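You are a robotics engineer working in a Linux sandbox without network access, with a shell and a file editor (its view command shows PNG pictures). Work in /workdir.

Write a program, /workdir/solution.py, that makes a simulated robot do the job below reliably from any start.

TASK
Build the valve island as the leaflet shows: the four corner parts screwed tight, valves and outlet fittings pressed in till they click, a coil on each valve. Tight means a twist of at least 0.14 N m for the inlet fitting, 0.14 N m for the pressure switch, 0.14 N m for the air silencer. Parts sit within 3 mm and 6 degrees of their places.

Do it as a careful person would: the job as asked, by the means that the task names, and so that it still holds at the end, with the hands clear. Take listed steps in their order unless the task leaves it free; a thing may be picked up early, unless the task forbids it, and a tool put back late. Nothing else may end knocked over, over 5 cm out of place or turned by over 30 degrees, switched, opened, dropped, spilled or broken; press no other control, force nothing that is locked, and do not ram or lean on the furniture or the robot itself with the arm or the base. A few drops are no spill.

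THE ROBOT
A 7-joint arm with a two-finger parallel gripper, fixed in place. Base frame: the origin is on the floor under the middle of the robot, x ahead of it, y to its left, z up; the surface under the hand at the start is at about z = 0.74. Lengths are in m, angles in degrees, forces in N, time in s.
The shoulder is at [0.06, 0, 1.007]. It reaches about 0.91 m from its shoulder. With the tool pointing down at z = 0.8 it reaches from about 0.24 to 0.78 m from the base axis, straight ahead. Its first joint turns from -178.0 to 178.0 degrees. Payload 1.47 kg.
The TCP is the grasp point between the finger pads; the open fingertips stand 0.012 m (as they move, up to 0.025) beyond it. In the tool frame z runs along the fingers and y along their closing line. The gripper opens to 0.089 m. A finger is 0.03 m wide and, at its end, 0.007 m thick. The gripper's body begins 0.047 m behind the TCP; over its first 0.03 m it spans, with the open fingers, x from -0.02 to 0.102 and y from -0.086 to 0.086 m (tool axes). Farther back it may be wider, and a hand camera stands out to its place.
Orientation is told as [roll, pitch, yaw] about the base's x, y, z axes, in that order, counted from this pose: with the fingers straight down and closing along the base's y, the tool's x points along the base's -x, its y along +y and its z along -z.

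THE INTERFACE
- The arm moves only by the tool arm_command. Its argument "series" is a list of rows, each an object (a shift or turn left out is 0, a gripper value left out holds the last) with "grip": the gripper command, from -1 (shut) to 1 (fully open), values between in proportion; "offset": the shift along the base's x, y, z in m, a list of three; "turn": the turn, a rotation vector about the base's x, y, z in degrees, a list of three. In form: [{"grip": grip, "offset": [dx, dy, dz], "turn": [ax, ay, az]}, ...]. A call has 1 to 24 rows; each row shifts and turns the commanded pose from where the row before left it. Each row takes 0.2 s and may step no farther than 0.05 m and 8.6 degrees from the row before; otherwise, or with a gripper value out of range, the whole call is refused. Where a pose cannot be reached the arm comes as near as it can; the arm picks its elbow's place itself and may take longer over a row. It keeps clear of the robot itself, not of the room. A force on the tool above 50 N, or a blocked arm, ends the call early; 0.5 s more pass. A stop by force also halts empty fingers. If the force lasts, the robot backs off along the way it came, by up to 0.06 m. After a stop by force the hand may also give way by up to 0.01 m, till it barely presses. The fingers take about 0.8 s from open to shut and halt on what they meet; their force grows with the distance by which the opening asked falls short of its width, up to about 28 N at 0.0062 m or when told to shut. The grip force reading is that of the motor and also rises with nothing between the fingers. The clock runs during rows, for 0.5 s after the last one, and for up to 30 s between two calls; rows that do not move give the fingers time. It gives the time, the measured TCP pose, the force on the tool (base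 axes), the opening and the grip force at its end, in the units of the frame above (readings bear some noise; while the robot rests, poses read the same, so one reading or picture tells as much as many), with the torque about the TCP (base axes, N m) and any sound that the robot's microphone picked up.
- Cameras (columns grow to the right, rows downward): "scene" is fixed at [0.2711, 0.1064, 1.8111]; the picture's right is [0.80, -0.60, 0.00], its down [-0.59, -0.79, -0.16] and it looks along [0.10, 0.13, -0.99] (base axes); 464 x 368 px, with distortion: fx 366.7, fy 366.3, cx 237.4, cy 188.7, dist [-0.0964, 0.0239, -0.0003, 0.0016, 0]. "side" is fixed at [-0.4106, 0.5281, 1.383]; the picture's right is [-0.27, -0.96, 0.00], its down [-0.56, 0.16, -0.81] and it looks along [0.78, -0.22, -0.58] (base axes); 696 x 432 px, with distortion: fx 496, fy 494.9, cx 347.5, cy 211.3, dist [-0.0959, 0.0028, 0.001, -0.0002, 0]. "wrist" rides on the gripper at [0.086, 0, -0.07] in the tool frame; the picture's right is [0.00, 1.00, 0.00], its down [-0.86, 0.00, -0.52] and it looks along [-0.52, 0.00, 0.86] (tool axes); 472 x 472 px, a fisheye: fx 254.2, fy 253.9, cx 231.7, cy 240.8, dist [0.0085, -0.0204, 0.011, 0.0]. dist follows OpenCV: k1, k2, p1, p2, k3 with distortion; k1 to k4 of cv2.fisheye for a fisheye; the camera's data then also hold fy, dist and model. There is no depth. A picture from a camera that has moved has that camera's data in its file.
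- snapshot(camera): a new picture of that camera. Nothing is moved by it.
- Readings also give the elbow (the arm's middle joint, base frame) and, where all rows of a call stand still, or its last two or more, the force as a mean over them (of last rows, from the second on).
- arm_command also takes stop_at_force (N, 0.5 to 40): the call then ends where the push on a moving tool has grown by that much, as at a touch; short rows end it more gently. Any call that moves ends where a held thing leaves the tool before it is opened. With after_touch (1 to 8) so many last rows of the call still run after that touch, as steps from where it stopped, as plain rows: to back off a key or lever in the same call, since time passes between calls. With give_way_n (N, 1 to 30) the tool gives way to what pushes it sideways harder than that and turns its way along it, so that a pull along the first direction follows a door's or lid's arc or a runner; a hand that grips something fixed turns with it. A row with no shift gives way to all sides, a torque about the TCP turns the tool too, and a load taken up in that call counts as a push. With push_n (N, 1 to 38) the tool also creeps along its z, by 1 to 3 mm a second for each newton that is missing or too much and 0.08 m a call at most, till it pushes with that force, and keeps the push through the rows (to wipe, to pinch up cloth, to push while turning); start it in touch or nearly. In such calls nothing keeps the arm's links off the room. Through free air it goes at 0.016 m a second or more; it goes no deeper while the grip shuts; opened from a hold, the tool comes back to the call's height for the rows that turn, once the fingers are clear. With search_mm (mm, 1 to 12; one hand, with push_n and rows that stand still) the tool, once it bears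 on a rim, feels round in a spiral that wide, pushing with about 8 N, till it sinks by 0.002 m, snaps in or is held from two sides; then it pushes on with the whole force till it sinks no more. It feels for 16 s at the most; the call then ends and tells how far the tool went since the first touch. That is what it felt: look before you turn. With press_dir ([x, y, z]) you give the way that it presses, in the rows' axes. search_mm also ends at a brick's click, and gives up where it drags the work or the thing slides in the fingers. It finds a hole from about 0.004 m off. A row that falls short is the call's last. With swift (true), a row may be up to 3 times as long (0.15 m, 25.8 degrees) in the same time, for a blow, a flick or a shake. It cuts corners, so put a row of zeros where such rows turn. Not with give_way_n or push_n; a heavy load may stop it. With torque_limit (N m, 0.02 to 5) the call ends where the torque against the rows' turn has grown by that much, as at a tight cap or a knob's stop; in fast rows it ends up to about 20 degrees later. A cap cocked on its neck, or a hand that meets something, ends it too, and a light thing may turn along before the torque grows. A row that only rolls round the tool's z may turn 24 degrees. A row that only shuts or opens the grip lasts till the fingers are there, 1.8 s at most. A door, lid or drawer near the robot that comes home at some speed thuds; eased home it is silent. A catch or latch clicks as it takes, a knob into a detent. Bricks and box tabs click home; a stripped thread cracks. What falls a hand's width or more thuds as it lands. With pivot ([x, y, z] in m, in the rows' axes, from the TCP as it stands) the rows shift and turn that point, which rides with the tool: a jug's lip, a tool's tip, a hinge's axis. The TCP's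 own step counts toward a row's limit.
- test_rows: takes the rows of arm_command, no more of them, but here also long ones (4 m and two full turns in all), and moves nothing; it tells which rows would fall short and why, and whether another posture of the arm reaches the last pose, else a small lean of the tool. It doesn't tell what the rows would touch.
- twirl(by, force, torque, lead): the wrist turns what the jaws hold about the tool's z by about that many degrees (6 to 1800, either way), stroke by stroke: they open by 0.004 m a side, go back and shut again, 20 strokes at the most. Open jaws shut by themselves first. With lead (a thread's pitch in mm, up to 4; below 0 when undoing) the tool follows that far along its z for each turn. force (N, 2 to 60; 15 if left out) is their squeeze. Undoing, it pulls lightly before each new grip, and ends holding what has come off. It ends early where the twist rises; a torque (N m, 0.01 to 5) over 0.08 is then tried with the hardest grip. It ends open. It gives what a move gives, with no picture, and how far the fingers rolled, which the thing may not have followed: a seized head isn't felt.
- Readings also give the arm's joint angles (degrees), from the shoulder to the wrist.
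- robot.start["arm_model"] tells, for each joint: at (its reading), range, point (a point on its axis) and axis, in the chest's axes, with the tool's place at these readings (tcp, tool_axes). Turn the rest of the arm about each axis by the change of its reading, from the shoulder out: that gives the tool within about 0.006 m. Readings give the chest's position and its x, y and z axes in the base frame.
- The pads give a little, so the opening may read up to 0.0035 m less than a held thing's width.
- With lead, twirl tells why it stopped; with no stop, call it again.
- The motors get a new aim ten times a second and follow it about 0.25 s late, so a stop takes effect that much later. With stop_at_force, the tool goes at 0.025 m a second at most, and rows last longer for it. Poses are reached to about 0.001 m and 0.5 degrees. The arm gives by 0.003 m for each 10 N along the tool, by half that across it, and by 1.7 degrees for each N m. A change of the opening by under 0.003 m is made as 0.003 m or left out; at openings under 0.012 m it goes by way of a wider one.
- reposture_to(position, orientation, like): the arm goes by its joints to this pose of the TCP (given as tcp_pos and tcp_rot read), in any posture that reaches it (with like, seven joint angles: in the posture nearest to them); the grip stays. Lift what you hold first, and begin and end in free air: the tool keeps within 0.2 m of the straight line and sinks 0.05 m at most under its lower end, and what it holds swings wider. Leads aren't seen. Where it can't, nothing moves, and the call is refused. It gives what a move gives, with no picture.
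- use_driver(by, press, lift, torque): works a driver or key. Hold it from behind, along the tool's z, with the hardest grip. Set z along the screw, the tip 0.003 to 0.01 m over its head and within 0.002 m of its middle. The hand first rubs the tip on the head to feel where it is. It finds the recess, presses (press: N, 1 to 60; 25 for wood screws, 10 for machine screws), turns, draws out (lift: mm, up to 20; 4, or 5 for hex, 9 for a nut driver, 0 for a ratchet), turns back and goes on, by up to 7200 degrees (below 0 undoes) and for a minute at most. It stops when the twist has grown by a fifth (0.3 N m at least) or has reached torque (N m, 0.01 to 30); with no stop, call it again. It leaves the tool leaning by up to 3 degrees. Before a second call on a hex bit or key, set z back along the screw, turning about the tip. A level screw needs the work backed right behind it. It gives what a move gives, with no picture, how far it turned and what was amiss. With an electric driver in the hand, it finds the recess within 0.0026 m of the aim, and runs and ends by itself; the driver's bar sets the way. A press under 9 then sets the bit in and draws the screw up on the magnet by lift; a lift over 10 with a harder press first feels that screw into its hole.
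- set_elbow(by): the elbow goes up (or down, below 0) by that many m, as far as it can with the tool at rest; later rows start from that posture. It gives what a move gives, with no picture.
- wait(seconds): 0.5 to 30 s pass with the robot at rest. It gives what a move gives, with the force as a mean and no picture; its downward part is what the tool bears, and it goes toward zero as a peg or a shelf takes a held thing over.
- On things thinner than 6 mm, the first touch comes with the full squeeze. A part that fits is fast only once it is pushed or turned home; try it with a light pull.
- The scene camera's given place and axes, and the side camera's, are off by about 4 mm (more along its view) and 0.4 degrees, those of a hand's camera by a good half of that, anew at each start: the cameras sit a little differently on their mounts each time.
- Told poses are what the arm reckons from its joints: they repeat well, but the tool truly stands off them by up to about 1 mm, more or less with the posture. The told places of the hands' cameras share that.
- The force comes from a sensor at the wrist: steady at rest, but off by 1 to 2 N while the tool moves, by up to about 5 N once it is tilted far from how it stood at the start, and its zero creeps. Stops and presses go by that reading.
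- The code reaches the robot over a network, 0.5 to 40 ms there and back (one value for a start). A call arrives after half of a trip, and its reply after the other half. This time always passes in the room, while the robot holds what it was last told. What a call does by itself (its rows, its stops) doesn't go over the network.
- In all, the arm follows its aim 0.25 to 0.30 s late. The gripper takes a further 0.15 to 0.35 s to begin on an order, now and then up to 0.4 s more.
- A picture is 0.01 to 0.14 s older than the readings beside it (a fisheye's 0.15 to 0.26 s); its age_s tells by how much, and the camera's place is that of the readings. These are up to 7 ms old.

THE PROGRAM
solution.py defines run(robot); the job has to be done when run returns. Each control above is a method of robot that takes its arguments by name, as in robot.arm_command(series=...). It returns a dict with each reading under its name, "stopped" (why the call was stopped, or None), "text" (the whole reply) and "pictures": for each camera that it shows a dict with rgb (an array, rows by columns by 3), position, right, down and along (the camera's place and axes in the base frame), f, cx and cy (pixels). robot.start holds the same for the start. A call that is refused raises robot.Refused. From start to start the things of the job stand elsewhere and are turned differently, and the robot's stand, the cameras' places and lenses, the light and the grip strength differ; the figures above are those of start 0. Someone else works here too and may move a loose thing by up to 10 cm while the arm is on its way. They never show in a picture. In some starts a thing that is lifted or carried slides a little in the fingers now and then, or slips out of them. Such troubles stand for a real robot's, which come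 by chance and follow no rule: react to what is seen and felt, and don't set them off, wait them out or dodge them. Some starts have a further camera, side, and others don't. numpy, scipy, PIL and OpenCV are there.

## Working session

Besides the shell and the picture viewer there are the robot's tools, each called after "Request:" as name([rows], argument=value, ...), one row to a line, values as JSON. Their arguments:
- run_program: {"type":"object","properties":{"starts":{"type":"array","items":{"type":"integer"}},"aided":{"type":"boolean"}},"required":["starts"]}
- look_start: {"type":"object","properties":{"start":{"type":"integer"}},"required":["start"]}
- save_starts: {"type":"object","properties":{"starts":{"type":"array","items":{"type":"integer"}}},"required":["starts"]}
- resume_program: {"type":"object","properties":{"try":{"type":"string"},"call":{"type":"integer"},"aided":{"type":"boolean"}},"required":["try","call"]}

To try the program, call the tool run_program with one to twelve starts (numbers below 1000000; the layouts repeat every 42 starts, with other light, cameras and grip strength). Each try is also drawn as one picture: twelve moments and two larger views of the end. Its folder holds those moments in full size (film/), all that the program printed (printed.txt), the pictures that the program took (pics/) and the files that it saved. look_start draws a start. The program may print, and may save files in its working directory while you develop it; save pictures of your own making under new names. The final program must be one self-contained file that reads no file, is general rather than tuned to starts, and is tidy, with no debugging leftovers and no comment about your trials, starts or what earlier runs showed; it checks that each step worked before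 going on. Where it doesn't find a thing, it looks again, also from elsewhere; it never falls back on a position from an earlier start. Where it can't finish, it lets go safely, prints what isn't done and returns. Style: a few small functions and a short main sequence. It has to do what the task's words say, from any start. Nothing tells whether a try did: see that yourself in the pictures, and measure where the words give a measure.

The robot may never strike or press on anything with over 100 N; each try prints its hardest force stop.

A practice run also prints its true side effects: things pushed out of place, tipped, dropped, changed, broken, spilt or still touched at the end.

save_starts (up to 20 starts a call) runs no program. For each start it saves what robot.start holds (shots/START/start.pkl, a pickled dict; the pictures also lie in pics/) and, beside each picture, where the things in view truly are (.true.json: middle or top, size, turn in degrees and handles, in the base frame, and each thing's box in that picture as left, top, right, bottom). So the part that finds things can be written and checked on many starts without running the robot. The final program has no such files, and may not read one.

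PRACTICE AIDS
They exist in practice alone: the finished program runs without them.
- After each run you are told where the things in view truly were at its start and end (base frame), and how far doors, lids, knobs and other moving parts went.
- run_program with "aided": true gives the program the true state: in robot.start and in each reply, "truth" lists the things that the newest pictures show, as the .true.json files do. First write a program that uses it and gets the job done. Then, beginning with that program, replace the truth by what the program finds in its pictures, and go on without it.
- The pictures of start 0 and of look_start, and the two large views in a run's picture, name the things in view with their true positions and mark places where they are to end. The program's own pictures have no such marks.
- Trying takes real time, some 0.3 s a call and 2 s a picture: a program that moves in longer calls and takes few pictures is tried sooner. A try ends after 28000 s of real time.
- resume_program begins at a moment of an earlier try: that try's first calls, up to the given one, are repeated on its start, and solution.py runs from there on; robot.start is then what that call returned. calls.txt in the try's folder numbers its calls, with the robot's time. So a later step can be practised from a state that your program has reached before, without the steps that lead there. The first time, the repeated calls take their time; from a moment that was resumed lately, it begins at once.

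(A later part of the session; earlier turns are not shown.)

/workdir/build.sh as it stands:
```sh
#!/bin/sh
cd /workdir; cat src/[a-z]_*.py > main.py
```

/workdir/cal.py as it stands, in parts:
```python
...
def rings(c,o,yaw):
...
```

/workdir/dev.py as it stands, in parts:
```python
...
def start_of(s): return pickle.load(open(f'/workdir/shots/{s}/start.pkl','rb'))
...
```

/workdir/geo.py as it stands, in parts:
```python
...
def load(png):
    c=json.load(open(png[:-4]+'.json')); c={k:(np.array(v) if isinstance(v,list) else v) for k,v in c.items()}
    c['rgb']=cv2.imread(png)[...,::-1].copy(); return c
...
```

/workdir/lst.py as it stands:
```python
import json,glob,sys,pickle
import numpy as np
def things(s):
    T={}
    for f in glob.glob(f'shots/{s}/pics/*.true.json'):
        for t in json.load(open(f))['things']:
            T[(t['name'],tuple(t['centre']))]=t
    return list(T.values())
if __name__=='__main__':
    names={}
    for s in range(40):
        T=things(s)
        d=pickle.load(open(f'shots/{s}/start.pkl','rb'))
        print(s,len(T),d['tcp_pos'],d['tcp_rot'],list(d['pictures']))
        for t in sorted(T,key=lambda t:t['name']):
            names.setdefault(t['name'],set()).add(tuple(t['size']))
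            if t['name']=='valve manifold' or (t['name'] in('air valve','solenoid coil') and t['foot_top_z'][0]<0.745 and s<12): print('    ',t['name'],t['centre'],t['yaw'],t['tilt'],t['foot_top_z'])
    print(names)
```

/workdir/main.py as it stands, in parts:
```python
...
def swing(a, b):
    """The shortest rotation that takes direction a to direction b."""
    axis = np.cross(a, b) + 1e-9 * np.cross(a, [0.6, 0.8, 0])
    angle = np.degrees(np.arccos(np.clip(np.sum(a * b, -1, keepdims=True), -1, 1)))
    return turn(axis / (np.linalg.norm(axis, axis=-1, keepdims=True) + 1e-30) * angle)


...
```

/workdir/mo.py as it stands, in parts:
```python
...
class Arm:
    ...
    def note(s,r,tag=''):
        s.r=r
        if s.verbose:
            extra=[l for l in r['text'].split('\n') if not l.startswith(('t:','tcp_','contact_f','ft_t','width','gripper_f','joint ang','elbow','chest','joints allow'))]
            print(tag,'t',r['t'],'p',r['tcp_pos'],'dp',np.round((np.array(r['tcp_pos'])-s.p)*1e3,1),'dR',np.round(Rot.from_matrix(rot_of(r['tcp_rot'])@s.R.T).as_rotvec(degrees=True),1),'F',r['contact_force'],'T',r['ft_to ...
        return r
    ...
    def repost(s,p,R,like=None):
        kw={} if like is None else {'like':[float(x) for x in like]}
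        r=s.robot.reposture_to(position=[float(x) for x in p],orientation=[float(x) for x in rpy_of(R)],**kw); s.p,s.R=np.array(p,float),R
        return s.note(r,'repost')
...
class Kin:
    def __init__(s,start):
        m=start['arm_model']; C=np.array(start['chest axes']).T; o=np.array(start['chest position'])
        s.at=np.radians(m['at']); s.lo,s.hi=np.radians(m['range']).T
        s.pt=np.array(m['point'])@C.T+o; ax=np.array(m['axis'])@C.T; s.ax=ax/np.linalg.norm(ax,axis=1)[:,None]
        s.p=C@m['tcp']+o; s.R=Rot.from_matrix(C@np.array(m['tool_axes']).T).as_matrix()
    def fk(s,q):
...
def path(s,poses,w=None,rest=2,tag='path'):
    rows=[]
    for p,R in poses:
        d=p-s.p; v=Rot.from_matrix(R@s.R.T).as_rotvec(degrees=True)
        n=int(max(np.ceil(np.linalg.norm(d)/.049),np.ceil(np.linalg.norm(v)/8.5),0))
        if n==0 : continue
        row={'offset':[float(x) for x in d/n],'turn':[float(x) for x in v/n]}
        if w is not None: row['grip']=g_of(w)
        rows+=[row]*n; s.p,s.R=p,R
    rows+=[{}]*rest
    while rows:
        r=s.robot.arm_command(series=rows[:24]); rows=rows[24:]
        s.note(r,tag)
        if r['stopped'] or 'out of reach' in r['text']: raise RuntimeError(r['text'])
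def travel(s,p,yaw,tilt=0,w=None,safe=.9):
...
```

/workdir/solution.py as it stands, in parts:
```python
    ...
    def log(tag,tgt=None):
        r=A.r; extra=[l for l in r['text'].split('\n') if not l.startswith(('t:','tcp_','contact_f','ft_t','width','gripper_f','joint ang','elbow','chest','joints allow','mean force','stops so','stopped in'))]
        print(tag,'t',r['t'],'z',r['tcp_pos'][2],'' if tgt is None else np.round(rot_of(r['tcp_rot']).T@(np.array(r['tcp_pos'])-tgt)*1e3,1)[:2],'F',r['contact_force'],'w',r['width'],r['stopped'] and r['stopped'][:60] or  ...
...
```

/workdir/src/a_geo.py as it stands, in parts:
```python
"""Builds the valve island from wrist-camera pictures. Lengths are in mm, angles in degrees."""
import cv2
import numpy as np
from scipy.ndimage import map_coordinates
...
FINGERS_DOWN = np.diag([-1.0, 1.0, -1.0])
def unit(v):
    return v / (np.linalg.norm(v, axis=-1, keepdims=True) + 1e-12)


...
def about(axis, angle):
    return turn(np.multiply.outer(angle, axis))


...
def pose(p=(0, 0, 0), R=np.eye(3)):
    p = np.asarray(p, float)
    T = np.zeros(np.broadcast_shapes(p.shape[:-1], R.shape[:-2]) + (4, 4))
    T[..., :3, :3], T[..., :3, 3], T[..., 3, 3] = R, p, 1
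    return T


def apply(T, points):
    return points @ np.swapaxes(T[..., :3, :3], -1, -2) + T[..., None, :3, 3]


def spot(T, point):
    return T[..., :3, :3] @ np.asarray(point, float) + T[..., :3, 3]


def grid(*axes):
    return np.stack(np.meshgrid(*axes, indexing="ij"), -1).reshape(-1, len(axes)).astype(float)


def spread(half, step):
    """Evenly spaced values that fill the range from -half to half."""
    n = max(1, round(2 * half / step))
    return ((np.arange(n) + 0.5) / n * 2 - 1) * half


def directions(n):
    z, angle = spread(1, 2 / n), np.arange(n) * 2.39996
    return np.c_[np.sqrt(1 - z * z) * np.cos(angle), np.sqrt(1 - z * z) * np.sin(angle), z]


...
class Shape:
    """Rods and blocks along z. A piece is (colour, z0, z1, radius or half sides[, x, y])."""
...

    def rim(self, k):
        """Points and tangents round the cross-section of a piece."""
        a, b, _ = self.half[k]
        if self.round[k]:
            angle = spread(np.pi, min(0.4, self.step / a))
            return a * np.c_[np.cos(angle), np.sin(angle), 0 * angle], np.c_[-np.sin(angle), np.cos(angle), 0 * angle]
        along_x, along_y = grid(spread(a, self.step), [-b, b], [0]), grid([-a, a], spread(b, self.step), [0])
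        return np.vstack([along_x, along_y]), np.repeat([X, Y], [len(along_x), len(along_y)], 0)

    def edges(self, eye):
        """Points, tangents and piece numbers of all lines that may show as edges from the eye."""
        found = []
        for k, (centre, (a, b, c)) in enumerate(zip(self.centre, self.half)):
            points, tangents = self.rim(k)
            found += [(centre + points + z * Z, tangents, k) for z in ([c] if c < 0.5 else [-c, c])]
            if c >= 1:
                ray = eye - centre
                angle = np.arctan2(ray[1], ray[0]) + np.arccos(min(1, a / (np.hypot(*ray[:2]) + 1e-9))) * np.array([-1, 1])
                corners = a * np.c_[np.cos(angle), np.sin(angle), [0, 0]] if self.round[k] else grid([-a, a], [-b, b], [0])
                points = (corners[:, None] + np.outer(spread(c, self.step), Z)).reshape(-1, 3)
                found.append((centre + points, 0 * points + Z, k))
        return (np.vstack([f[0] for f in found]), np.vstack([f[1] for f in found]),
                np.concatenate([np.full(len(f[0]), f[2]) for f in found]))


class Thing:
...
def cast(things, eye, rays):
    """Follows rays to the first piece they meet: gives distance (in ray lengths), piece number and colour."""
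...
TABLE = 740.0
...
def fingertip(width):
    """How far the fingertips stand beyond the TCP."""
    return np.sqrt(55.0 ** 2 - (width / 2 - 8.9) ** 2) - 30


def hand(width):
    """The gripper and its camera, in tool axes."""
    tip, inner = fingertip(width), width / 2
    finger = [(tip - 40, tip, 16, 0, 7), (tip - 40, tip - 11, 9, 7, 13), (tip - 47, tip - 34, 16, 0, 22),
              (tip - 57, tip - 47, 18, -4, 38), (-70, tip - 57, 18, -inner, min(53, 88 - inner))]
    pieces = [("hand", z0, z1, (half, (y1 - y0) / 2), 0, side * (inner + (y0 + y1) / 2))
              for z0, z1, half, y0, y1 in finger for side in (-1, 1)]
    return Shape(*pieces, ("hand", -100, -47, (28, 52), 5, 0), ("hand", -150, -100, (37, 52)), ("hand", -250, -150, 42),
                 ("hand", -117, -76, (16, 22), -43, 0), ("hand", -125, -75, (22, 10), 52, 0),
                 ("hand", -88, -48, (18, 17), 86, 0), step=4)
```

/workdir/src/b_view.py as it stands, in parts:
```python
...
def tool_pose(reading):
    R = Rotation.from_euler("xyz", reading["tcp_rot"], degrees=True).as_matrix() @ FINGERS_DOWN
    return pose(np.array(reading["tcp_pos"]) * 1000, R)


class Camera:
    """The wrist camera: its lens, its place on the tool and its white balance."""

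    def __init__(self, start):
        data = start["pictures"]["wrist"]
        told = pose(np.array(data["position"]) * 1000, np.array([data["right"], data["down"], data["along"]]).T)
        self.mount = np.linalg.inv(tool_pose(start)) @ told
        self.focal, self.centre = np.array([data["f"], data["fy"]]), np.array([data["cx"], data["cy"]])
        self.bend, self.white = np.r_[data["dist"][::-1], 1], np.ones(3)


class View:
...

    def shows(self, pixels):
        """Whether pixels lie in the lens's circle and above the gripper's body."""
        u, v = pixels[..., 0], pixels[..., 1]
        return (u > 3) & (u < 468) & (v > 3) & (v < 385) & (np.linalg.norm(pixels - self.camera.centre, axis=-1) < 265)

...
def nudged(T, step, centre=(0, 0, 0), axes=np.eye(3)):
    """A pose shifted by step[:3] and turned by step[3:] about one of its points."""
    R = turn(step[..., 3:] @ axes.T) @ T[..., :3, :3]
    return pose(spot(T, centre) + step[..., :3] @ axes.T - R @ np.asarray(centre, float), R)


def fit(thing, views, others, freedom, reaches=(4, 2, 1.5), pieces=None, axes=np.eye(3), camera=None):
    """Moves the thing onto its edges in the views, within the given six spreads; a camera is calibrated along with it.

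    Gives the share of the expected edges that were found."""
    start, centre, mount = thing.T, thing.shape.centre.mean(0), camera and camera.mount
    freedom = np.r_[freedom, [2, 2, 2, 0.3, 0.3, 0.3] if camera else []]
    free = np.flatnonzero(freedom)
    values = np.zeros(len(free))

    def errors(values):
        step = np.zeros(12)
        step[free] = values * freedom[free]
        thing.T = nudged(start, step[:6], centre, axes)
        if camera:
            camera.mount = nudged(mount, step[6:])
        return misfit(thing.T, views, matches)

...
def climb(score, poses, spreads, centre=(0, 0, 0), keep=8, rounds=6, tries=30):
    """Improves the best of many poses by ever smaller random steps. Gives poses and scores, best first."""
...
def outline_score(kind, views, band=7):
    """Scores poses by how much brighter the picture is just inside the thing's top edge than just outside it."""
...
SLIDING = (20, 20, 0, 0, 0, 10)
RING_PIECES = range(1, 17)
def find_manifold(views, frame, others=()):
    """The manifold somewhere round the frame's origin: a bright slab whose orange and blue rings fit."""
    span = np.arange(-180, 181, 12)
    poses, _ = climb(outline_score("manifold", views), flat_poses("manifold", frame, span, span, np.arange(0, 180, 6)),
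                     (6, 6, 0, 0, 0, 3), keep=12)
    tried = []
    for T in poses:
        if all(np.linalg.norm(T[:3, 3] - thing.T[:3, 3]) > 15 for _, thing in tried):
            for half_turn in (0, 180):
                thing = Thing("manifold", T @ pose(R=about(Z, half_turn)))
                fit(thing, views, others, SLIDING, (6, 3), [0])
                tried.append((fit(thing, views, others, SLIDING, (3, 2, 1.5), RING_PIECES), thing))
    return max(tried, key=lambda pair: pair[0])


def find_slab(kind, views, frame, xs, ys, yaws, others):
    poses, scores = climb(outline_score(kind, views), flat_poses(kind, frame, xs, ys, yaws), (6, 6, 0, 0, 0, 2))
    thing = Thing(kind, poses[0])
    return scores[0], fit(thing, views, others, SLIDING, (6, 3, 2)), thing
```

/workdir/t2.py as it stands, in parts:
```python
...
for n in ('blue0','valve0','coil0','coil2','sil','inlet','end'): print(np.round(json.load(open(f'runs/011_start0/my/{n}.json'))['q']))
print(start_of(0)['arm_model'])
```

```bash
cd /workdir; python3 - <<'E'
import re
s=open('src/b_view.py').read()
a=s.index('class Camera:'); b=s.index('    def shows(self')
s=s[:a]+'''MOUNT = pose([85.7, 0, -70.3], np.array([[0, -0.8558, -0.5173], [1, 0, 0], [0, -0.5173, 0.8558]]))


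class Camera:
    """The wrist camera: its lens, the errors of its told pose and its white balance."""

    def __init__(self, data):
        self.focal, self.centre = np.array([data["f"], data["fy"]]), np.array([data["cx"], data["cy"]])
        self.bend = np.r_[data["dist"][::-1], 1]
        self.offsets, self.offset, self.correction, self.white = [], np.zeros(3), np.eye(4), np.ones(3)


class View:
    """One wrist picture with the pose at which it was taken."""

    def __init__(self, camera, reading, data):
        self.camera, self.raw = camera, data["rgb"]
        self.told = pose(np.array(data["position"]) * 1000, np.array([data["right"], data["down"], data["along"]]).T)
        camera.offsets.append((self.told - tool_pose(reading) @ MOUNT)[:3, 3])
        camera.offset = np.mean(camera.offsets[:8], 0)
        self.hand = Thing("hand", pose(-camera.offset) @ self.told @ np.linalg.inv(MOUNT), hand(round(reading["width"] * 1000), False))
        self.rgb = cv2.GaussianBlur(self.raw.astype(np.float32), (0, 0), 0.6) / 180

    @property
    def T(self):
        T = self.told @ self.camera.correction
        T[:3, 3] -= self.camera.offset
        return T

    @property
    def eye(self):
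        return self.T[:3, 3]

    def project(self, points):
        T = self.T
        q = (points - T[:3, 3]) @ T[:3, :3]
        r = np.hypot(q[..., 0], q[..., 1]) + 1e-9
        angle = np.minimum(np.arctan2(r, q[..., 2]), 1.3)
        scale = angle * np.polyval(self.camera.bend, angle * angle) / r
        return q[..., :2] * scale[..., None] * self.camera.focal + self.camera.centre

    def rays(self, pixels):
        xy = (pixels - self.camera.centre) / self.camera.focal
        r = np.linalg.norm(xy, axis=-1, keepdims=True)
        angle = r / np.polyval(self.camera.bend, r * r)
        return np.concatenate([unit(xy) * np.sin(angle), np.cos(angle)], -1) @ self.T[:3, :3].T

'''+s[b:]
s=s.replace('camera and camera.mount','camera and camera.correction').replace('camera.mount = nudged(mount','camera.correction = nudged(mount')
open('src/b_view.py','w').write(s)
s=open('src/a_geo.py').read()
a=s.index('def hand(width)')
s=s[:a]+'''@lru_cache(None)
def hand(width, whole=True):
    """The fingers in tool axes; the whole hand also has the gripper's body and the camera."""
    tip, inner = fingertip(width), width / 2
    finger = [(tip - 40, tip, 16, 0, 7), (tip - 40, tip - 11, 9, 7, 13), (tip - 47, tip - 34, 16, 0, 22),
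              (tip - 57, tip - 47, 18, -4, 38), (-70, tip - 57, 18, -inner, min(53, 88 - inner))]
    fingers = [("hand", z0, z1, (half, (y1 - y0) / 2), 0, side * (inner + (y0 + y1) / 2))
               for z0, z1, half, y0, y1 in finger for side in (-1, 1)]
    body = [("hand", -100, -47, (28, 52), 5, 0), ("hand", -150, -100, (37, 52)), ("hand", -250, -150, 42),
            ("hand", -117, -76, (16, 22), -43, 0), ("hand", -125, -75, (22, 10), 52, 0), ("hand", -88, -48, (18, 17), 86, 0)]
    return Shape(*fingers, *(body if whole else []), step=3)

'''
s=s.replace('import cv2\n','from functools import cached_property, lru_cache\n\nimport cv2\n')
s=s.replace('''    def rim(self, k):
        """Points and tangents round the cross-section of a piece."""
        a, b, _ = self.half[k]
        if self.round[k]:
            angle = spread(np.pi, min(0.4, self.step / a))
            return a * np.c_[np.cos(angle), np.sin(angle), 0 * angle], np.c_[-np.sin(angle), np.cos(angle), 0 * angle]
        along_x, along_y = grid(spread(a, self.step), [-b, b], [0]), grid([-a, a], spread(b, self.step), [0])
        return np.vstack([along_x, along_y]), np.repeat([X, Y], [len(along_x), len(along_y)], 0)
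''','''    def rim(self, k, step):
        """Points and outward normals round the cross-section of a piece."""
        a, b, _ = self.half[k]
        if self.round[k]:
            normals = about(Z, spread(180, min(24, np.degrees(step / a)))) @ X
            return a * normals, normals
        ends, sides = grid(spread(a, step), [-b, b], [0]), grid([-a, a], spread(b, step), [0])
        return np.vstack([ends, sides]), np.vstack([np.sign(ends) * Y, np.sign(sides) * X])

    @cached_property
    def hull(self):
        """Points all over the outside, for collision checks."""
        found = []
        for k, (centre, (a, b, c)) in enumerate(zip(self.centre, self.half)):
            step = max(self.step, min(a, b, c) / 1.5)
            rim, heights = self.rim(k, step)[0], np.linspace(-c, c, int(2 * c / step) + 2)
            if not self.round[k]:
                rim = np.vstack([rim, grid([-a, a], [-b, b], [0])])
            found += [centre + rim + z * Z for z in heights] + [centre + rim / 2 + z * Z for z in (-c, c)]
        return np.vstack(found)
''')
s=s.replace('''            points, tangents = self.rim(k)
            found += [(centre + points + z * Z, tangents, k)''','''            points, normals = self.rim(k, self.step)
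            found += [(centre + points + z * Z, np.cross(Z, normals), k)''')
open('src/a_geo.py','w').write(s)
E
cat > src/d_arm.py <<'E'

# ---------------------------------------------------------------- moving

AXIS = np.array([60.0, 0.0, 0.0])
OPEN = 88.8


class Trouble(Exception):
    """A step that did not work out."""


class Relief:
    """The height of the highest thing over every square millimetre."""
    CORNER, SIZE = np.array([-500, -900]), (1700, 2100)

    def __init__(self, things, grow=0):
        self.z = np.full(self.SIZE, TABLE, np.float32)
        for thing in things:
            (x, y), patch = self.patch(thing.shape, thing.T.tobytes())
            window = self.z[x:x + patch.shape[0], y:y + patch.shape[1]]
            np.maximum(window, patch, out=window)
        disc = cv2.getStructuringElement(cv2.MORPH_ELLIPSE if abs(grow) < 3 else cv2.MORPH_RECT, (2 * abs(grow) + 1,) * 2)
        self.z = cv2.dilate(self.z, disc) if grow >= 0 else cv2.erode(self.z, disc)

    @classmethod
    @lru_cache(60)
    def patch(cls, shape, packed_pose):
        thing = Thing("", np.frombuffer(packed_pose).reshape(4, 4), shape)
        hull = apply(thing.T, shape.hull)[:, :2] - cls.CORNER
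        low, high = (np.clip(v, 0, cls.SIZE).astype(int) for v in (hull.min(0) - 1, hull.max(0) + 3))
        points = grid(np.arange(low[0], high[0]), np.arange(low[1], high[1]), [0]) + np.r_[cls.CORNER, 0]
        eye = points.mean(0) + 1e6 * Z
        depth = np.concatenate([cast([thing], eye, part - eye)[0] for part in np.array_split(points, len(points) // 5000 + 1)])
        return low, (1e6 * (1 - np.minimum(depth, 1))).reshape(high - low).astype(np.float32)

    def at(self, points):
        x, y = (np.clip(points[..., k] - self.CORNER[k] + 0.5, 0, self.SIZE[k] - 1).astype(int) for k in (0, 1))
        return self.z[x, y]

    def gap(self, points):
        """How far each set of points stays above everything."""
        return (points[..., 2] - self.at(points)).min(-1)


def to_polar(T):
    """Azimuth, radius and height of tool poses, then yaw from the azimuth, roll and tilt."""
    x, y, z = np.moveaxis(T[..., :3, 3] - AXIS, -1, 0)
    azimuth = np.degrees(np.arctan2(y, x))
    yaw, roll, tilt = Rotation.from_matrix(T[..., :3, :3] @ FINGERS_DOWN).as_euler("ZXY", degrees=True).T
    return np.stack([azimuth, np.hypot(x, y), z, (yaw - azimuth) % 360, roll, tilt], -1)


def from_polar(values):
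    azimuth, radius, z, yaw, roll, tilt = np.moveaxis(np.asarray(values, float), -1, 0)
    p = AXIS + about(Z, azimuth) @ X * radius[..., None] + np.multiply.outer(z, Z)
    return pose(p, about(Z, azimuth + yaw) @ about(X, roll) @ about(Y, tilt) @ FINGERS_DOWN)


def between(corners, step=47, angle=8.2):
    """Tool poses along a chain of polar corners, no more than a row apart."""
    poses = []
    for a, b in zip(corners[:-1], corners[1:]):
        fine = from_polar(np.linspace(a, b, 21))
        way = np.linalg.norm(np.diff(fine[:, :3, 3], axis=0), axis=1).max()
        roll = np.degrees(Rotation.from_matrix(fine[1:, :3, :3] @ fine[:-1, :3, :3].transpose(0, 2, 1)).magnitude()).max()
        poses += list(from_polar(np.linspace(a, b, int(np.ceil(20 * max(way / step, roll / angle) - 1e-3)) + 1))[1:])
    return np.array(poses or [from_polar(corners[-1])])


class Kinematics:
    def __init__(self, start):
        model, chest, origin = start["arm_model"], np.array(start["chest axes"]).T, np.array(start["chest position"])
        self.at, self.limits = np.array(model["at"]), np.array(model["range"]).T
        self.points, self.axes = (np.array(model["point"]) @ chest.T + origin) * 1000, unit(np.array(model["axis"]) @ chest.T)
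        self.tool = pose((chest @ model["tcp"] + origin) * 1000, chest @ np.array(model["tool_axes"]).T)

    def forward(self, q):
        T, points, axes = np.tile(np.eye(4), (len(q), 1, 1)), [], []
        for point, axis, angle in zip(self.points, self.axes, (q - self.at).T):
            points.append(spot(T, point))
            axes.append(T[:, :3, :3] @ axis)
            R = about(axis, angle)
            T = T @ pose(point - R @ point, R)
        return T @ self.tool, np.stack(points, 1), np.stack(axes, 1)

    def solve(self, poses):
        """Joint angles with the elbow up, a strain (infinite where out of reach) and points round the wrist."""
        wrist, polar = poses[:, :3, 3] - 230 * poses[:, :3, 2] - AXIS, to_polar(poses)
        q = np.tile([0.0, 10, 0, 105, 0, 65, 0], (len(poses), 1))
        q[:, 0] = np.degrees(np.arctan2(wrist[:, 1], wrist[:, 0]))
        q[:, 6] = 180 - polar[:, 3]
        moving = [0, 1, 3, 4, 5, 6]
        for _ in range(16):
            T, points, axes = self.forward(q)
            twist = Rotation.from_matrix(poses[:, :3, :3] @ T[:, :3, :3].transpose(0, 2, 1)).as_rotvec()
            error = np.hstack([(poses - T)[:, :3, 3] / 300, twist])
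            J = np.concatenate([np.cross(axes, T[:, None, :3, 3] - points) / 300, axes], 2)[:, moving]
            step = np.linalg.solve(J @ J.transpose(0, 2, 1) + 1e-3 * np.eye(6), J @ error[..., None])[..., 0]
            q[:, moving] += np.degrees(step / np.maximum(1, np.abs(step).max(1, keepdims=True) / 0.4))
        excess = np.c_[(np.abs(q[:, 6]) - 125) / 40, (np.abs(q[:, 4]) - 60) / 50, (45 - q[:, 5]) / 30,
                       (q[:, 5] - 115) / 25, (45 - q[:, 3]) / 22, (q[:, 3] - 145) / 22].clip(0)
        fine = (np.linalg.norm(error, axis=1) < 3e-3) & (excess.max(1) < 1)
        joints = np.stack([points[:, 6], points[:, 5], 0.7 * points[:, 5] + 0.3 * points[:, 3]], 1)
        return q, np.where(fine, (excess ** 2).sum(1), np.inf), (joints[:, :, None] + 60 * directions(20)).reshape(len(q), -1, 3)


class Arm:
    """Moves the tool through poses and keeps the newest reading."""

    def __init__(self, robot):
        self.robot, self.reading, self.aim = robot, robot.start, tool_pose(robot.start)
        self.kinematics = Kinematics(robot.start)

    @property
    def T(self):
        return tool_pose(self.reading)

    @property
    def width(self):
        return self.reading["width"] * 1000

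    def call(self, name, **arguments):
        """Calls a control that leaves the arm wherever it ends."""
        self.reading = getattr(self.robot, name)(**arguments)
        self.aim = self.T
        return self.reading

    def follow(self, poses, width=None, rest=0, **options):
        """Steps through the poses; gives the reason if that ended early."""
        rows = []
        for T in poses:
            twist = Rotation.from_matrix(T[:3, :3] @ self.aim[:3, :3].T).as_rotvec(degrees=True)
            rows.append({"offset": ((T - self.aim)[:3, 3] / 1000).tolist(), "turn": twist.tolist()})
            self.aim = T
        rows += [{} for _ in range(rest)]
        if width is not None:
            rows[0]["grip"] = float(np.clip(2 * width / OPEN - 1, -1, 1))
        for first in range(0, len(rows), 24):
            self.reading = self.robot.arm_command(series=rows[first:first + 24], **options)
            if self.reading["stopped"] or "out of reach" in self.reading["text"]:
                self.aim = self.T
                return self.reading["stopped"] or "out of reach"
        return None

    def shift(self, by, step=40, **options):
        n = int(np.linalg.norm(by) / step) + 1
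        return self.follow(pose(np.outer(np.arange(1, n + 1) / n, by)) @ self.aim, **options)

    def grip(self, width):
        self.follow([], width, rest=1)

    def repost(self, T):
        """Goes to a pose in free air by the joints, ending with the elbow up."""
        q = self.kinematics.solve(T[None])[0][0]
        angles = Rotation.from_matrix(T[:3, :3] @ FINGERS_DOWN).as_euler("xyz", degrees=True)
        self.call("reposture_to", position=(T[:3, 3] / 1000).tolist(), orientation=angles.tolist(), like=q.tolist())

    def route(self, start, goal, relief, points):
        """Poses from start to goal that carry the points (tool axes) over everything, or None."""
        a, b = to_polar(start), to_polar(goal)
        hubs = [np.r_[v[0], np.clip(v[1], 300, 600), v[2], np.clip(v[3], 35, 325), 0, 0] for v in (a, b)]
        upright = np.abs(np.r_[a[4:], b[4:]]).max() < 20 or abs(a[3] - b[3]) < 40
        for middle in ([[], hubs] if upright else [hubs]):
            corners = np.array([a, *middle, b])
            lift = max(0, 8 - relief.gap(apply(between(corners, 14, 4), points)).min())
            poses = between(np.vstack([a, corners + lift * np.eye(6)[2], b]) if lift else corners)
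            q, strain, wrist = self.kinematics.solve(poses)
            if np.isfinite(strain[min(2, len(poses) - 1):]).all() and relief.gap(wrist).min() > 0 and poses[:, 2, 3].max() < 1150:
                return poses
        return None

E
./build.sh
cat > t3.py <<'E'
from dev import *
st=start_of(0); K=Kinematics(st)
t=time.time()
for z in (780,850,950,1090):
  for tilt,rel in ((0,180),(0,90),(20,180),(40,180),(55,180),(-30,180),(55,90),(-30,90),(55,30),(-30,30)):
    r=np.arange(150,950,10); P=from_polar(np.c_[0*r+30,r,0*r+z,0*r+rel,0*r,0*r+tilt]); q,s,w=K.solve(P); ok=np.isfinite(s)
    print(z,tilt,rel,(r[ok].min(),r[ok].max(),ok.sum()) if ok.any() else None,q[r==500].round(0), q[ok][-1].round(0) if ok.any() else '')
print(time.time()-t,len(hand(30).hull))
E
python3 t3.py | sed 's/np.int64//g'
```

```text
780 0 180 ((290), (720), (44)) [[ 30.  22.   0. 122.   0.  36.   0.]] [30. 71.  0. 37.  0. 73.  0.]
780 0 90 ((290), (720), (44)) [[ 30.  22.   0. 122.   0.  36.  90.]] [30. 71.  0. 36.  0. 73. 90.]
780 20 180 ((630), (800), (18)) [[ 30.  18.   0. 139.  -0.   3.   0.]] [30. 75.  0. 36.  0. 49.  0.]
780 40 180 ((840), (860), (3)) [[ 30.  24.   0. 149.   0. -34.   0.]] [30. 87.  0. 23. -0. 29.  0.]
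780 55 180 None [[ 30.  37.   0. 150.   0. -62.   0.]] 
780 -30 180 ((150), (590), (45)) [[30. 44.  0. 84.  0. 82.  0.]] [ 30.  75.   0.  29.   0. 107.   0.]
780 55 90 ((250), (680), (44)) [[ 50.  38.   0. 106. -54.  72. 145.]] [ 46.  76.   0.  39. -52.  88. 120.]
780 -30 90 ((240), (710), (48)) [[ 20.  27.   0. 116.  40.  51.  50.]] [21. 74.  0. 34. 30. 79. 73.]
780 55 30 ((430), (510), (9)) [[ 39.  70.   0.  46. -19. 116. 159.]] [ 39.  76.   0.  35. -20. 121. 158.]
780 -30 30 ((570), (820), (26)) [[ 32.  18.   0. 133.  83.  14.  72.]] [ 27.  81.   0.  27.  22.  48. 135.]
850 0 180 ((270), (710), (45)) [[ 30.  14.   0. 120.   0.  46.   0.]] [30. 62.  0. 42.  0. 77.  0.]
850 0 90 ((270), (710), (45)) [[ 30.  14.   0. 119.   0.  46.  90.]] [30. 62.  0. 41.  0. 77. 90.]
850 20 180 ((510), (800), (30)) [[ 30.   6.   0. 139.  -0.  15.   0.]] [30. 70.  0. 34.  0. 57.  0.]
850 40 180 ((820), (860), (5)) [[ 30.   9.   0. 152.   0. -21.  -0.]] [30. 73.  0. 38. -0. 29.  0.]
850 55 180 None [[ 30.  20.   0. 155.   0. -50.   0.]] 
850 -30 180 ((150), (580), (44)) [[30. 38.  0. 82.  0. 90.  0.]] [ 30.  64.   0.  36.   0. 110.   0.]
850 55 90 ((150), (690), (55)) [[ 51.  30.   0. 107. -52.  77. 139.]] [ 47.  75.   0.  31. -52.  94. 112.]
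850 -30 90 ((230), (710), (49)) [[ 19.  19.   0. 115.  35.  58.  56.]] [20. 72.  0. 26. 30. 87. 77.]
850 55 30 ((390), (510), (13)) [[ 40.  64.   0.  46. -20. 122. 157.]] [ 40.  70.   0.  35. -21. 127. 155.]
850 -30 30 ((350), (820), (48)) [[ 30.   7.   0. 138.  58.  17.  96.]] [ 26.  73.   0.  30.  20.  53. 137.]
950 0 180 ((160), (690), (54)) [[ 30.   7.   0. 112.   0.  62.   0.]] [30. 54.  0. 39.  0. 87.  0.]
950 0 90 ((160), (690), (54)) [[ 30.   7.   0. 112.   0.  62.  90.]] [30. 54.  0. 39.  0. 87. 90.]
950 20 180 ((300), (780), (49)) [[ 30.  -5.   0. 133.  -0.  32.   0.]] [30. 57.  0. 40.  0. 63.  0.]
950 40 180 ((750), (860), (12)) [[ 30.  -9.   0. 150.  -0.  -0.   0.]] [30. 70.  0. 27. -0. 43.  0.]
950 55 180 ((890), (890), (1)) [[ 30.  -4.   0. 158.   0. -29.  -0.]] [30. 71.  0. 36. -0. 18.  0.]
950 -30 180 ((150), (560), (42)) [[ 30.  34.   0.  72.   0. 104.   0.]] [ 30.  58.   0.  30.   0. 121.   0.]
950 55 90 ((150), (680), (54)) [[ 52.  20.   0. 105. -50.  85. 130.]] [ 47.  64.   0.  36. -52.  98. 108.]
950 -30 90 ((150), (690), (55)) [[ 18.  11.   0. 109.  31.  70.  64.]] [20. 60.  0. 33. 30. 93. 80.]
950 55 30 ((310), (500), (20)) [[ 41.  67.   0.  24. -25. 140. 149.]] [ 41.  67.   0.  24. -25. 140. 149.]
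950 -30 30 ((330), (800), (48)) [[ 27.  -6.   0. 136.  35.  29. 119.]] [ 26.  58.   0.  42.  20.  56. 139.]
1090 0 180 ((150), (630), (49)) [[30.  4.  0. 91.  0. 84.  0.]] [ 30.  42.   0.  36.   0. 102.   0.]
1090 0 90 ((150), (630), (49)) [[30.  5.  0. 91.  0. 84. 90.]] [ 30.  42.   0.  36.   0. 102.  90.]
1090 20 180 ((150), (730), (59)) [[ 30. -11.   0. 116.  -0.  56.   0.]] [30. 45.  0. 39.  0. 77.  0.]
1090 40 180 ((150), (820), (68)) [[ 30. -22.   0. 136.  -0.  26.   0.]] [30. 51.  0. 38. -0. 51.  0.]
1090 55 180 ((810), (870), (7)) [[ 30. -24.   0. 148.  -0.   1.   0.]] [30. 58.  0. 35. -0. 31.  0.]
1090 -30 180 ((150), (490), (35)) [[ 30.  49.   0.  23.   0. 138.   0.]] [ 30.  39.   0.  40.   0. 131.   0.]
1090 55 90 ((150), (640), (50)) [[ 53.  13.   0.  93. -50.  98. 117.]] [ 49.  50.   0.  39. -54. 106. 100.]
1090 -30 90 ((150), (630), (49)) [[16.  7.  0. 92. 29. 89. 74.]] [ 18.  43.   0.  40.  30. 102.  83.]
1090 55 30 ((170), (420), (26)) [[ 42.  57.   0.  21. -30. 150. 142.]] [ 42.  35.   0.  56. -23. 140. 151.]
1090 -30 30 ((150), (760), (62)) [[ 24. -14.   0. 121.  23.  50. 133.]] [ 25.  48.   0.  36.  18.  71. 143.]
0.9542074203491211 3897
```

```bash
cd /workdir; sed -i 's/(45 - q\[:, 3\]) \/ 22/(55 - q[:, 3]) \/ 22/' src/d_arm.py; cat > t4.py <<'E'
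from dev import *
from lst import things
def work_azimuth(data):
    rgb=data['rgb'].astype(float)+10
    rgb/=np.median(rgb.reshape(-1,3),0)
    tint=np.log(rgb/rgb.mean(2,keepdims=True))
    v,u=np.nonzero((np.ptp(tint,axis=2)>0.6)&((tint[...,0]>0)|(np.abs(tint[...,1]-tint[...,2])>0.3)))
    rays=np.c_[(u-data['cx'])/data['f'],(v-data['cy'])/data['f'],1+0*u]@np.array([data['right'],data['down'],data['along']])
    eye=np.array(data['position'])*1000
    x,y,_=(eye+rays*(760-eye[2])/rays[:,2:]-AXIS).T
    ok=(np.hypot(x,y)<850)&(np.hypot(x,y)>220)
    a=np.degrees(np.arctan2(y,x))[ok]
    return np.mean(np.percentile(a,[10,90])),np.median(a),np.mean(a),ok.sum()
E=[]
for s in range(40):
    m=[t for t in things(s) if t['name']=='valve manifold'][0]['centre']; az=np.degrees(np.arctan2(m[1],m[0]-.06))
    r=work_azimuth(start_of(s)['pictures']['scene']); E.append(np.array(r)-[az,az,az,0])
print(np.round(E).astype(int).T)
E
./build.sh; python3 t4.py
```

```text
[[-10  -9 -11 -12 -10 -10  -3  -7  -9  -8 -10 -12 -10 -15 -13 -14  -7  -6
   -9 -20  -7  -9  -9 -37 -14 -11 -12 -17  -8  -8 -12 -12  -8 -13  -6 -42
  -13 -10 -16 -19]
 [  0  19  -4  18 -18 -16  14  20 -22 -16  18   1  19 -32  13 -21  15   7
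   15  -6  21  -1 -17 -52  17   1 -28 -28 -14  12   7  -9  14   9 -19 -40
   -7  -6  -3  15]
 [ -5   5  -7  10 -11  -7   1   0 -12  -5  -3  -6  -3 -16  -8 -15   3   1
   -3 -13   3  -6  -8 -46   1  -5 -21 -22  -5   0  -8  -9  -2  -5  -1 -37
   -9  -7 -10 -13]
 [216 222 176 180 439 187 169 350 110 381 211 296 177 101 163 223 198 284
  114 505 189 170 165 166 177 195  74 150 208 290 247 218 300 265  73  92
  201 310 197 204]]
```

```bash
cd /workdir; cat > src/e_world.py <<'E'

# ---------------------------------------------------------------- looking round


def work_azimuth(data):
    """Roughly where the coloured parts lie, from the fixed camera's picture."""
    rgb = data["rgb"] + 10.0
    tint = np.log(rgb / np.median(rgb.reshape(-1, 3), 0))
    tint -= tint.mean(2, keepdims=True)
    v, u = np.nonzero((np.ptp(tint, axis=2) > 0.6) & ((tint[..., 0] > 0) | (np.abs(tint[..., 1] - tint[..., 2]) > 0.3)))
    rays = np.c_[(u - data["cx"]) / data["f"], (v - data["cy"]) / data["f"], 1 + 0 * u]
    rays, eye = rays @ np.array([data["right"], data["down"], data["along"]]), np.array(data["position"]) * 1000
    x, y, _ = (eye + rays * (TABLE - eye[2]) / rays[:, 2:] - AXIS).T
    azimuths = np.degrees(np.arctan2(y, x))[np.abs(np.hypot(x, y) - 535) < 315]
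    return np.mean(np.percentile(azimuths, [10, 90])) + 10 if len(azimuths) > 20 else None


class Cell:
    """The robot and what it knows of the things on the table."""

    def __init__(self, robot):
        self.robot, self.arm, self.camera = robot, Arm(robot), Camera(robot.start["pictures"]["wrist"])
        self.views, self.parts, self.trays, self.keep_out = [], [], [], []
        self.manifold = self.leaflet = self.frame = self.held = None

    def things(self, *without):
        things = [self.manifold, self.leaflet, *self.trays, *self.parts]
        return [thing for thing in things if thing and thing not in without]

    def relief(self, grow, *without):
        return Relief(self.things(*without) + self.keep_out, grow)

    def snap(self):
        picture = self.robot.snapshot(camera="wrist")["pictures"]["wrist"]
        self.views = self.views[-24:] + [View(self.camera, self.arm.reading, picture)]
        return self.views[-1]

    def outline(self, width=None):
        """Points round the hand and what it holds, in tool axes."""
        points = hand(round(width or self.arm.width)).hull[::3]
        return np.vstack([points, apply(self.held.T, self.held.shape.hull)]) if self.held else points

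    def go(self, goals, width=None):
        """Moves to the first of the goals that can be reached; gives its number."""
        relief, points = self.relief(9), self.outline(max(width or 0, self.arm.width))
        for k, goal in enumerate(goals):
            poses = self.arm.route(self.arm.aim, goal, relief, points)
            if poses is not None:
                stopped = self.arm.follow(poses, width, rest=2)
                if stopped:
                    raise Trouble(f"the arm stopped on its way: {stopped}")
                return k
        raise Trouble("no free way")

    def look(self, point, distance, yaw=None, width=None):
        """A picture of a point from above, with the tool's yaw near the given or the present one."""
        azimuth, wanted = to_polar(pose(point))[0], to_polar(self.arm.aim)[3]
        wanted = wanted if yaw is None else (yaw - azimuth) % 360
        yaws, leans, extras = grid(np.r_[wanted, np.arange(40, 321, 20)], [0, 15, 30], [0, 25, 50, 100]).T
        lean = about(about(Z, azimuth) @ -Y, leans)
        R = lean @ about(Z, azimuth + yaws) @ FINGERS_DOWN
        goals = pose(point + lean @ Z * (distance + extras)[:, None] - R @ MOUNT[:3, 3], R)
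        cost = np.abs(yaws - wanted) / 90 + leans / 10 + extras / 30 + self.arm.kinematics.solve(goals)[1]
        cost[self.relief(9).gap(apply(goals, self.outline(width))) < 8] = np.inf
        self.go(goals[np.argsort(cost)[:min(12, np.isfinite(cost).sum())]], width)
        return self.snap()


def overview(cell, azimuth):
    """A picture from high over the table's front."""
    cell.go([from_polar([azimuth, 410, 1090, 90, 0, 0])], OPEN)
    return cell.snap()


def find_furniture(cell):
    """Finds the manifold, the leaflet and the trays, and calibrates the camera on the manifold's rings."""
    arm, here = cell.arm, to_polar(cell.arm.T)
    guess = work_azimuth(cell.robot.start["pictures"]["scene"])
    guess = here[0] if guess is None else guess
    arm.shift(Z * max(0, 1070 - here[2]))
    arm.repost(from_polar([guess, 410, 1090, 90, 0, 0]))
    for azimuth in guess + np.array([0, 25, -25, 50, -50]):
        frame = pose(from_polar([azimuth, 460, 0, 0, 0, 0])[:3, 3], about(Z, azimuth - 90))
        quality, manifold = find_manifold([overview(cell, azimuth)], frame)
        if quality > 0.3:
            break
    else:
        raise Trouble("the manifold was not found")
    azimuth = to_polar(manifold.T)[0]
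    for offset in (-40, -15, 15, 40):
        overview(cell, azimuth + offset)
    frame, views = pose(manifold.T[:3, 3] * [1, 1, 0], about(Z, azimuth - 90)), cell.views
    cell.manifold, yaws, span = manifold, np.arange(-44, 45, 4), np.arange(-210, 211, 14)
    cell.leaflet = find_slab("leaflet", views, frame, span, np.arange(40, 310, 14), yaws, cell.things())
    cell.trays = [find_slab("tray", views, frame, side * np.arange(170, 450, 14), span, yaws, cell.things()) for side in (-1, 1)]
    left, right = (tray.T[:3, 3] for tray in cell.trays)
    cell.frame = pose(left * [1, 1, 0], swing(X, unit(right - left)))
    cell.keep_out = [Thing("aside", cell.frame, Shape(("table", TABLE, 870, (100, 150), -250, 270), step=50)),
                     Thing("aside", cell.frame, Shape(("table", TABLE, 1300, (50, 300), -300, -100), step=50))]
    for yaw in (60, 180, 300):
        cell.look(manifold.T[:3, 3] + about(Z, azimuth + yaw) @ X * -15, 180, azimuth + yaw)
    for pieces, reaches in (([0], (6, 3)), (RING_PIECES, (4, 2, 1.5, 1.5))):
        quality = fit(manifold, cell.views, cell.things(manifold), SLIDING, reaches, pieces, camera=cell.camera)
    if quality < 0.3:
        raise Trouble("the camera could not be calibrated")


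def survey(cell):
    """Pictures of the trays and of the table round them."""
    yaw = np.degrees(np.arctan2(*cell.frame[1::-1, 1])) + 180
    places = [(cell.trays[0], 150), (cell.trays[0], -100), (cell.manifold, -80), (cell.trays[1], -100), (cell.trays[1], 170)]
    return [cell.look(thing.T[:3, 3] + cell.frame[:3, 1] * back, 270, yaw, OPEN) for thing, back in places]

E
python3 - <<'E'
s=open('/workdir/src/b_view.py').read()
s=s.replace('''    thing = Thing(kind, poses[0])
    return scores[0], fit(thing, views, others, SLIDING, (6, 3, 2)), thing
''','''    thing = Thing(kind, poses[0])
    if fit(thing, views, others, SLIDING, (6, 3, 2)) < 0.2:
        raise Trouble(f"a {kind} was not found")
    return thing
''').replace('poses, scores = climb(outline_score(kind','poses, _ = climb(outline_score(kind').replace('span = np.arange(-180, 181, 12)','span = np.arange(-192, 193, 12)')
open('/workdir/src/b_view.py','w').write(s)
E
./build.sh
cat > rec.py <<'E'
"""dev only: records every call"""
import pickle,time,cv2,numpy as np,os
class Rec:
    def __init__(s,robot):
        s._r=robot; s.start=robot.start; s.Refused=robot.Refused; s._f=open('log.pkl','wb'); s.n=0
        pickle.dump(('start',{},pack(robot.start)),s._f)
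    def __getattr__(s,name):
        def call(**kw):
            try: r=getattr(s._r,name)(**kw)
            except s._r.Refused as e:
                pickle.dump((name,kw,{'refused':str(e)}),s._f); s._f.flush(); raise
            s.n+=1; s.t=r.get('t'); pickle.dump((name,kw,pack(r)),s._f); s._f.flush(); return r
        return call
    def note(s,*a): pickle.dump(('note',{},a),s._f); s._f.flush()
def pack(r):
    r=dict(r); r['pictures']={k:{**v,'rgb':cv2.imencode('.png',v['rgb'])[1]} for k,v in r.get('pictures',{}).items()}; return r
def read(folder):
    out=[]
    with open(folder+'/log.pkl','rb') as f:
        while True:
            try: n,kw,r=pickle.load(f)
            except Exception: break
            if n!='note':
                for v in r.get('pictures',{}).values(): v['rgb']=cv2.imdecode(v['rgb'],1)
            out.append((n,kw,r))
    return out
E
cat > solution.py <<'E'
import sys; sys.path.insert(0,'/workdir')
from main import *
from rec import Rec
import time
def run(robot):
    robot=Rec(robot); cell=Cell(robot); t0=time.time()
    find_furniture(cell)
    c=cell.camera.correction
    print('t',robot.t,'M',cell.manifold.T[:3,3].round(1),'corr',c[:3,3].round(2),Rotation.from_matrix(c[:3,:3]).as_rotvec(degrees=True).round(2),len(cell.views))
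    survey(cell)
    robot.note('furniture',[(t.kind,t.T) for t in cell.things()],cell.frame,cell.camera.correction,cell.camera.offset)
    truth=robot.start['truth']; L=[t for t in truth if t['tilt']>10]
    L=[t for t in L if t['name']!='outlet fitting'][:2]+[t for t in L if t['name']=='outlet fitting'][:1]+[t for t in truth if t['tilt']<10 and t['name']=='air valve'][:1]
    P=[np.array(t['centre'])*1e3 for t in L]+[cell.trays[1].T[:3,3]+cell.frame[:3,1]*180,cell.trays[1].T[:3,3]+cell.frame[:3,1]*70]
    for p in P:
        for dy in (0,1):
            try:
                y=to_polar(pose(p))[0]+(130,220)[dy]
                cell.look(p+about(Z,y)@X*(0,-70)[dy],170,y,40)
            except Trouble as e: print(e)
    print('t',robot.t,'real',round(time.time()-t0))
E
```

```text
(no output)
```

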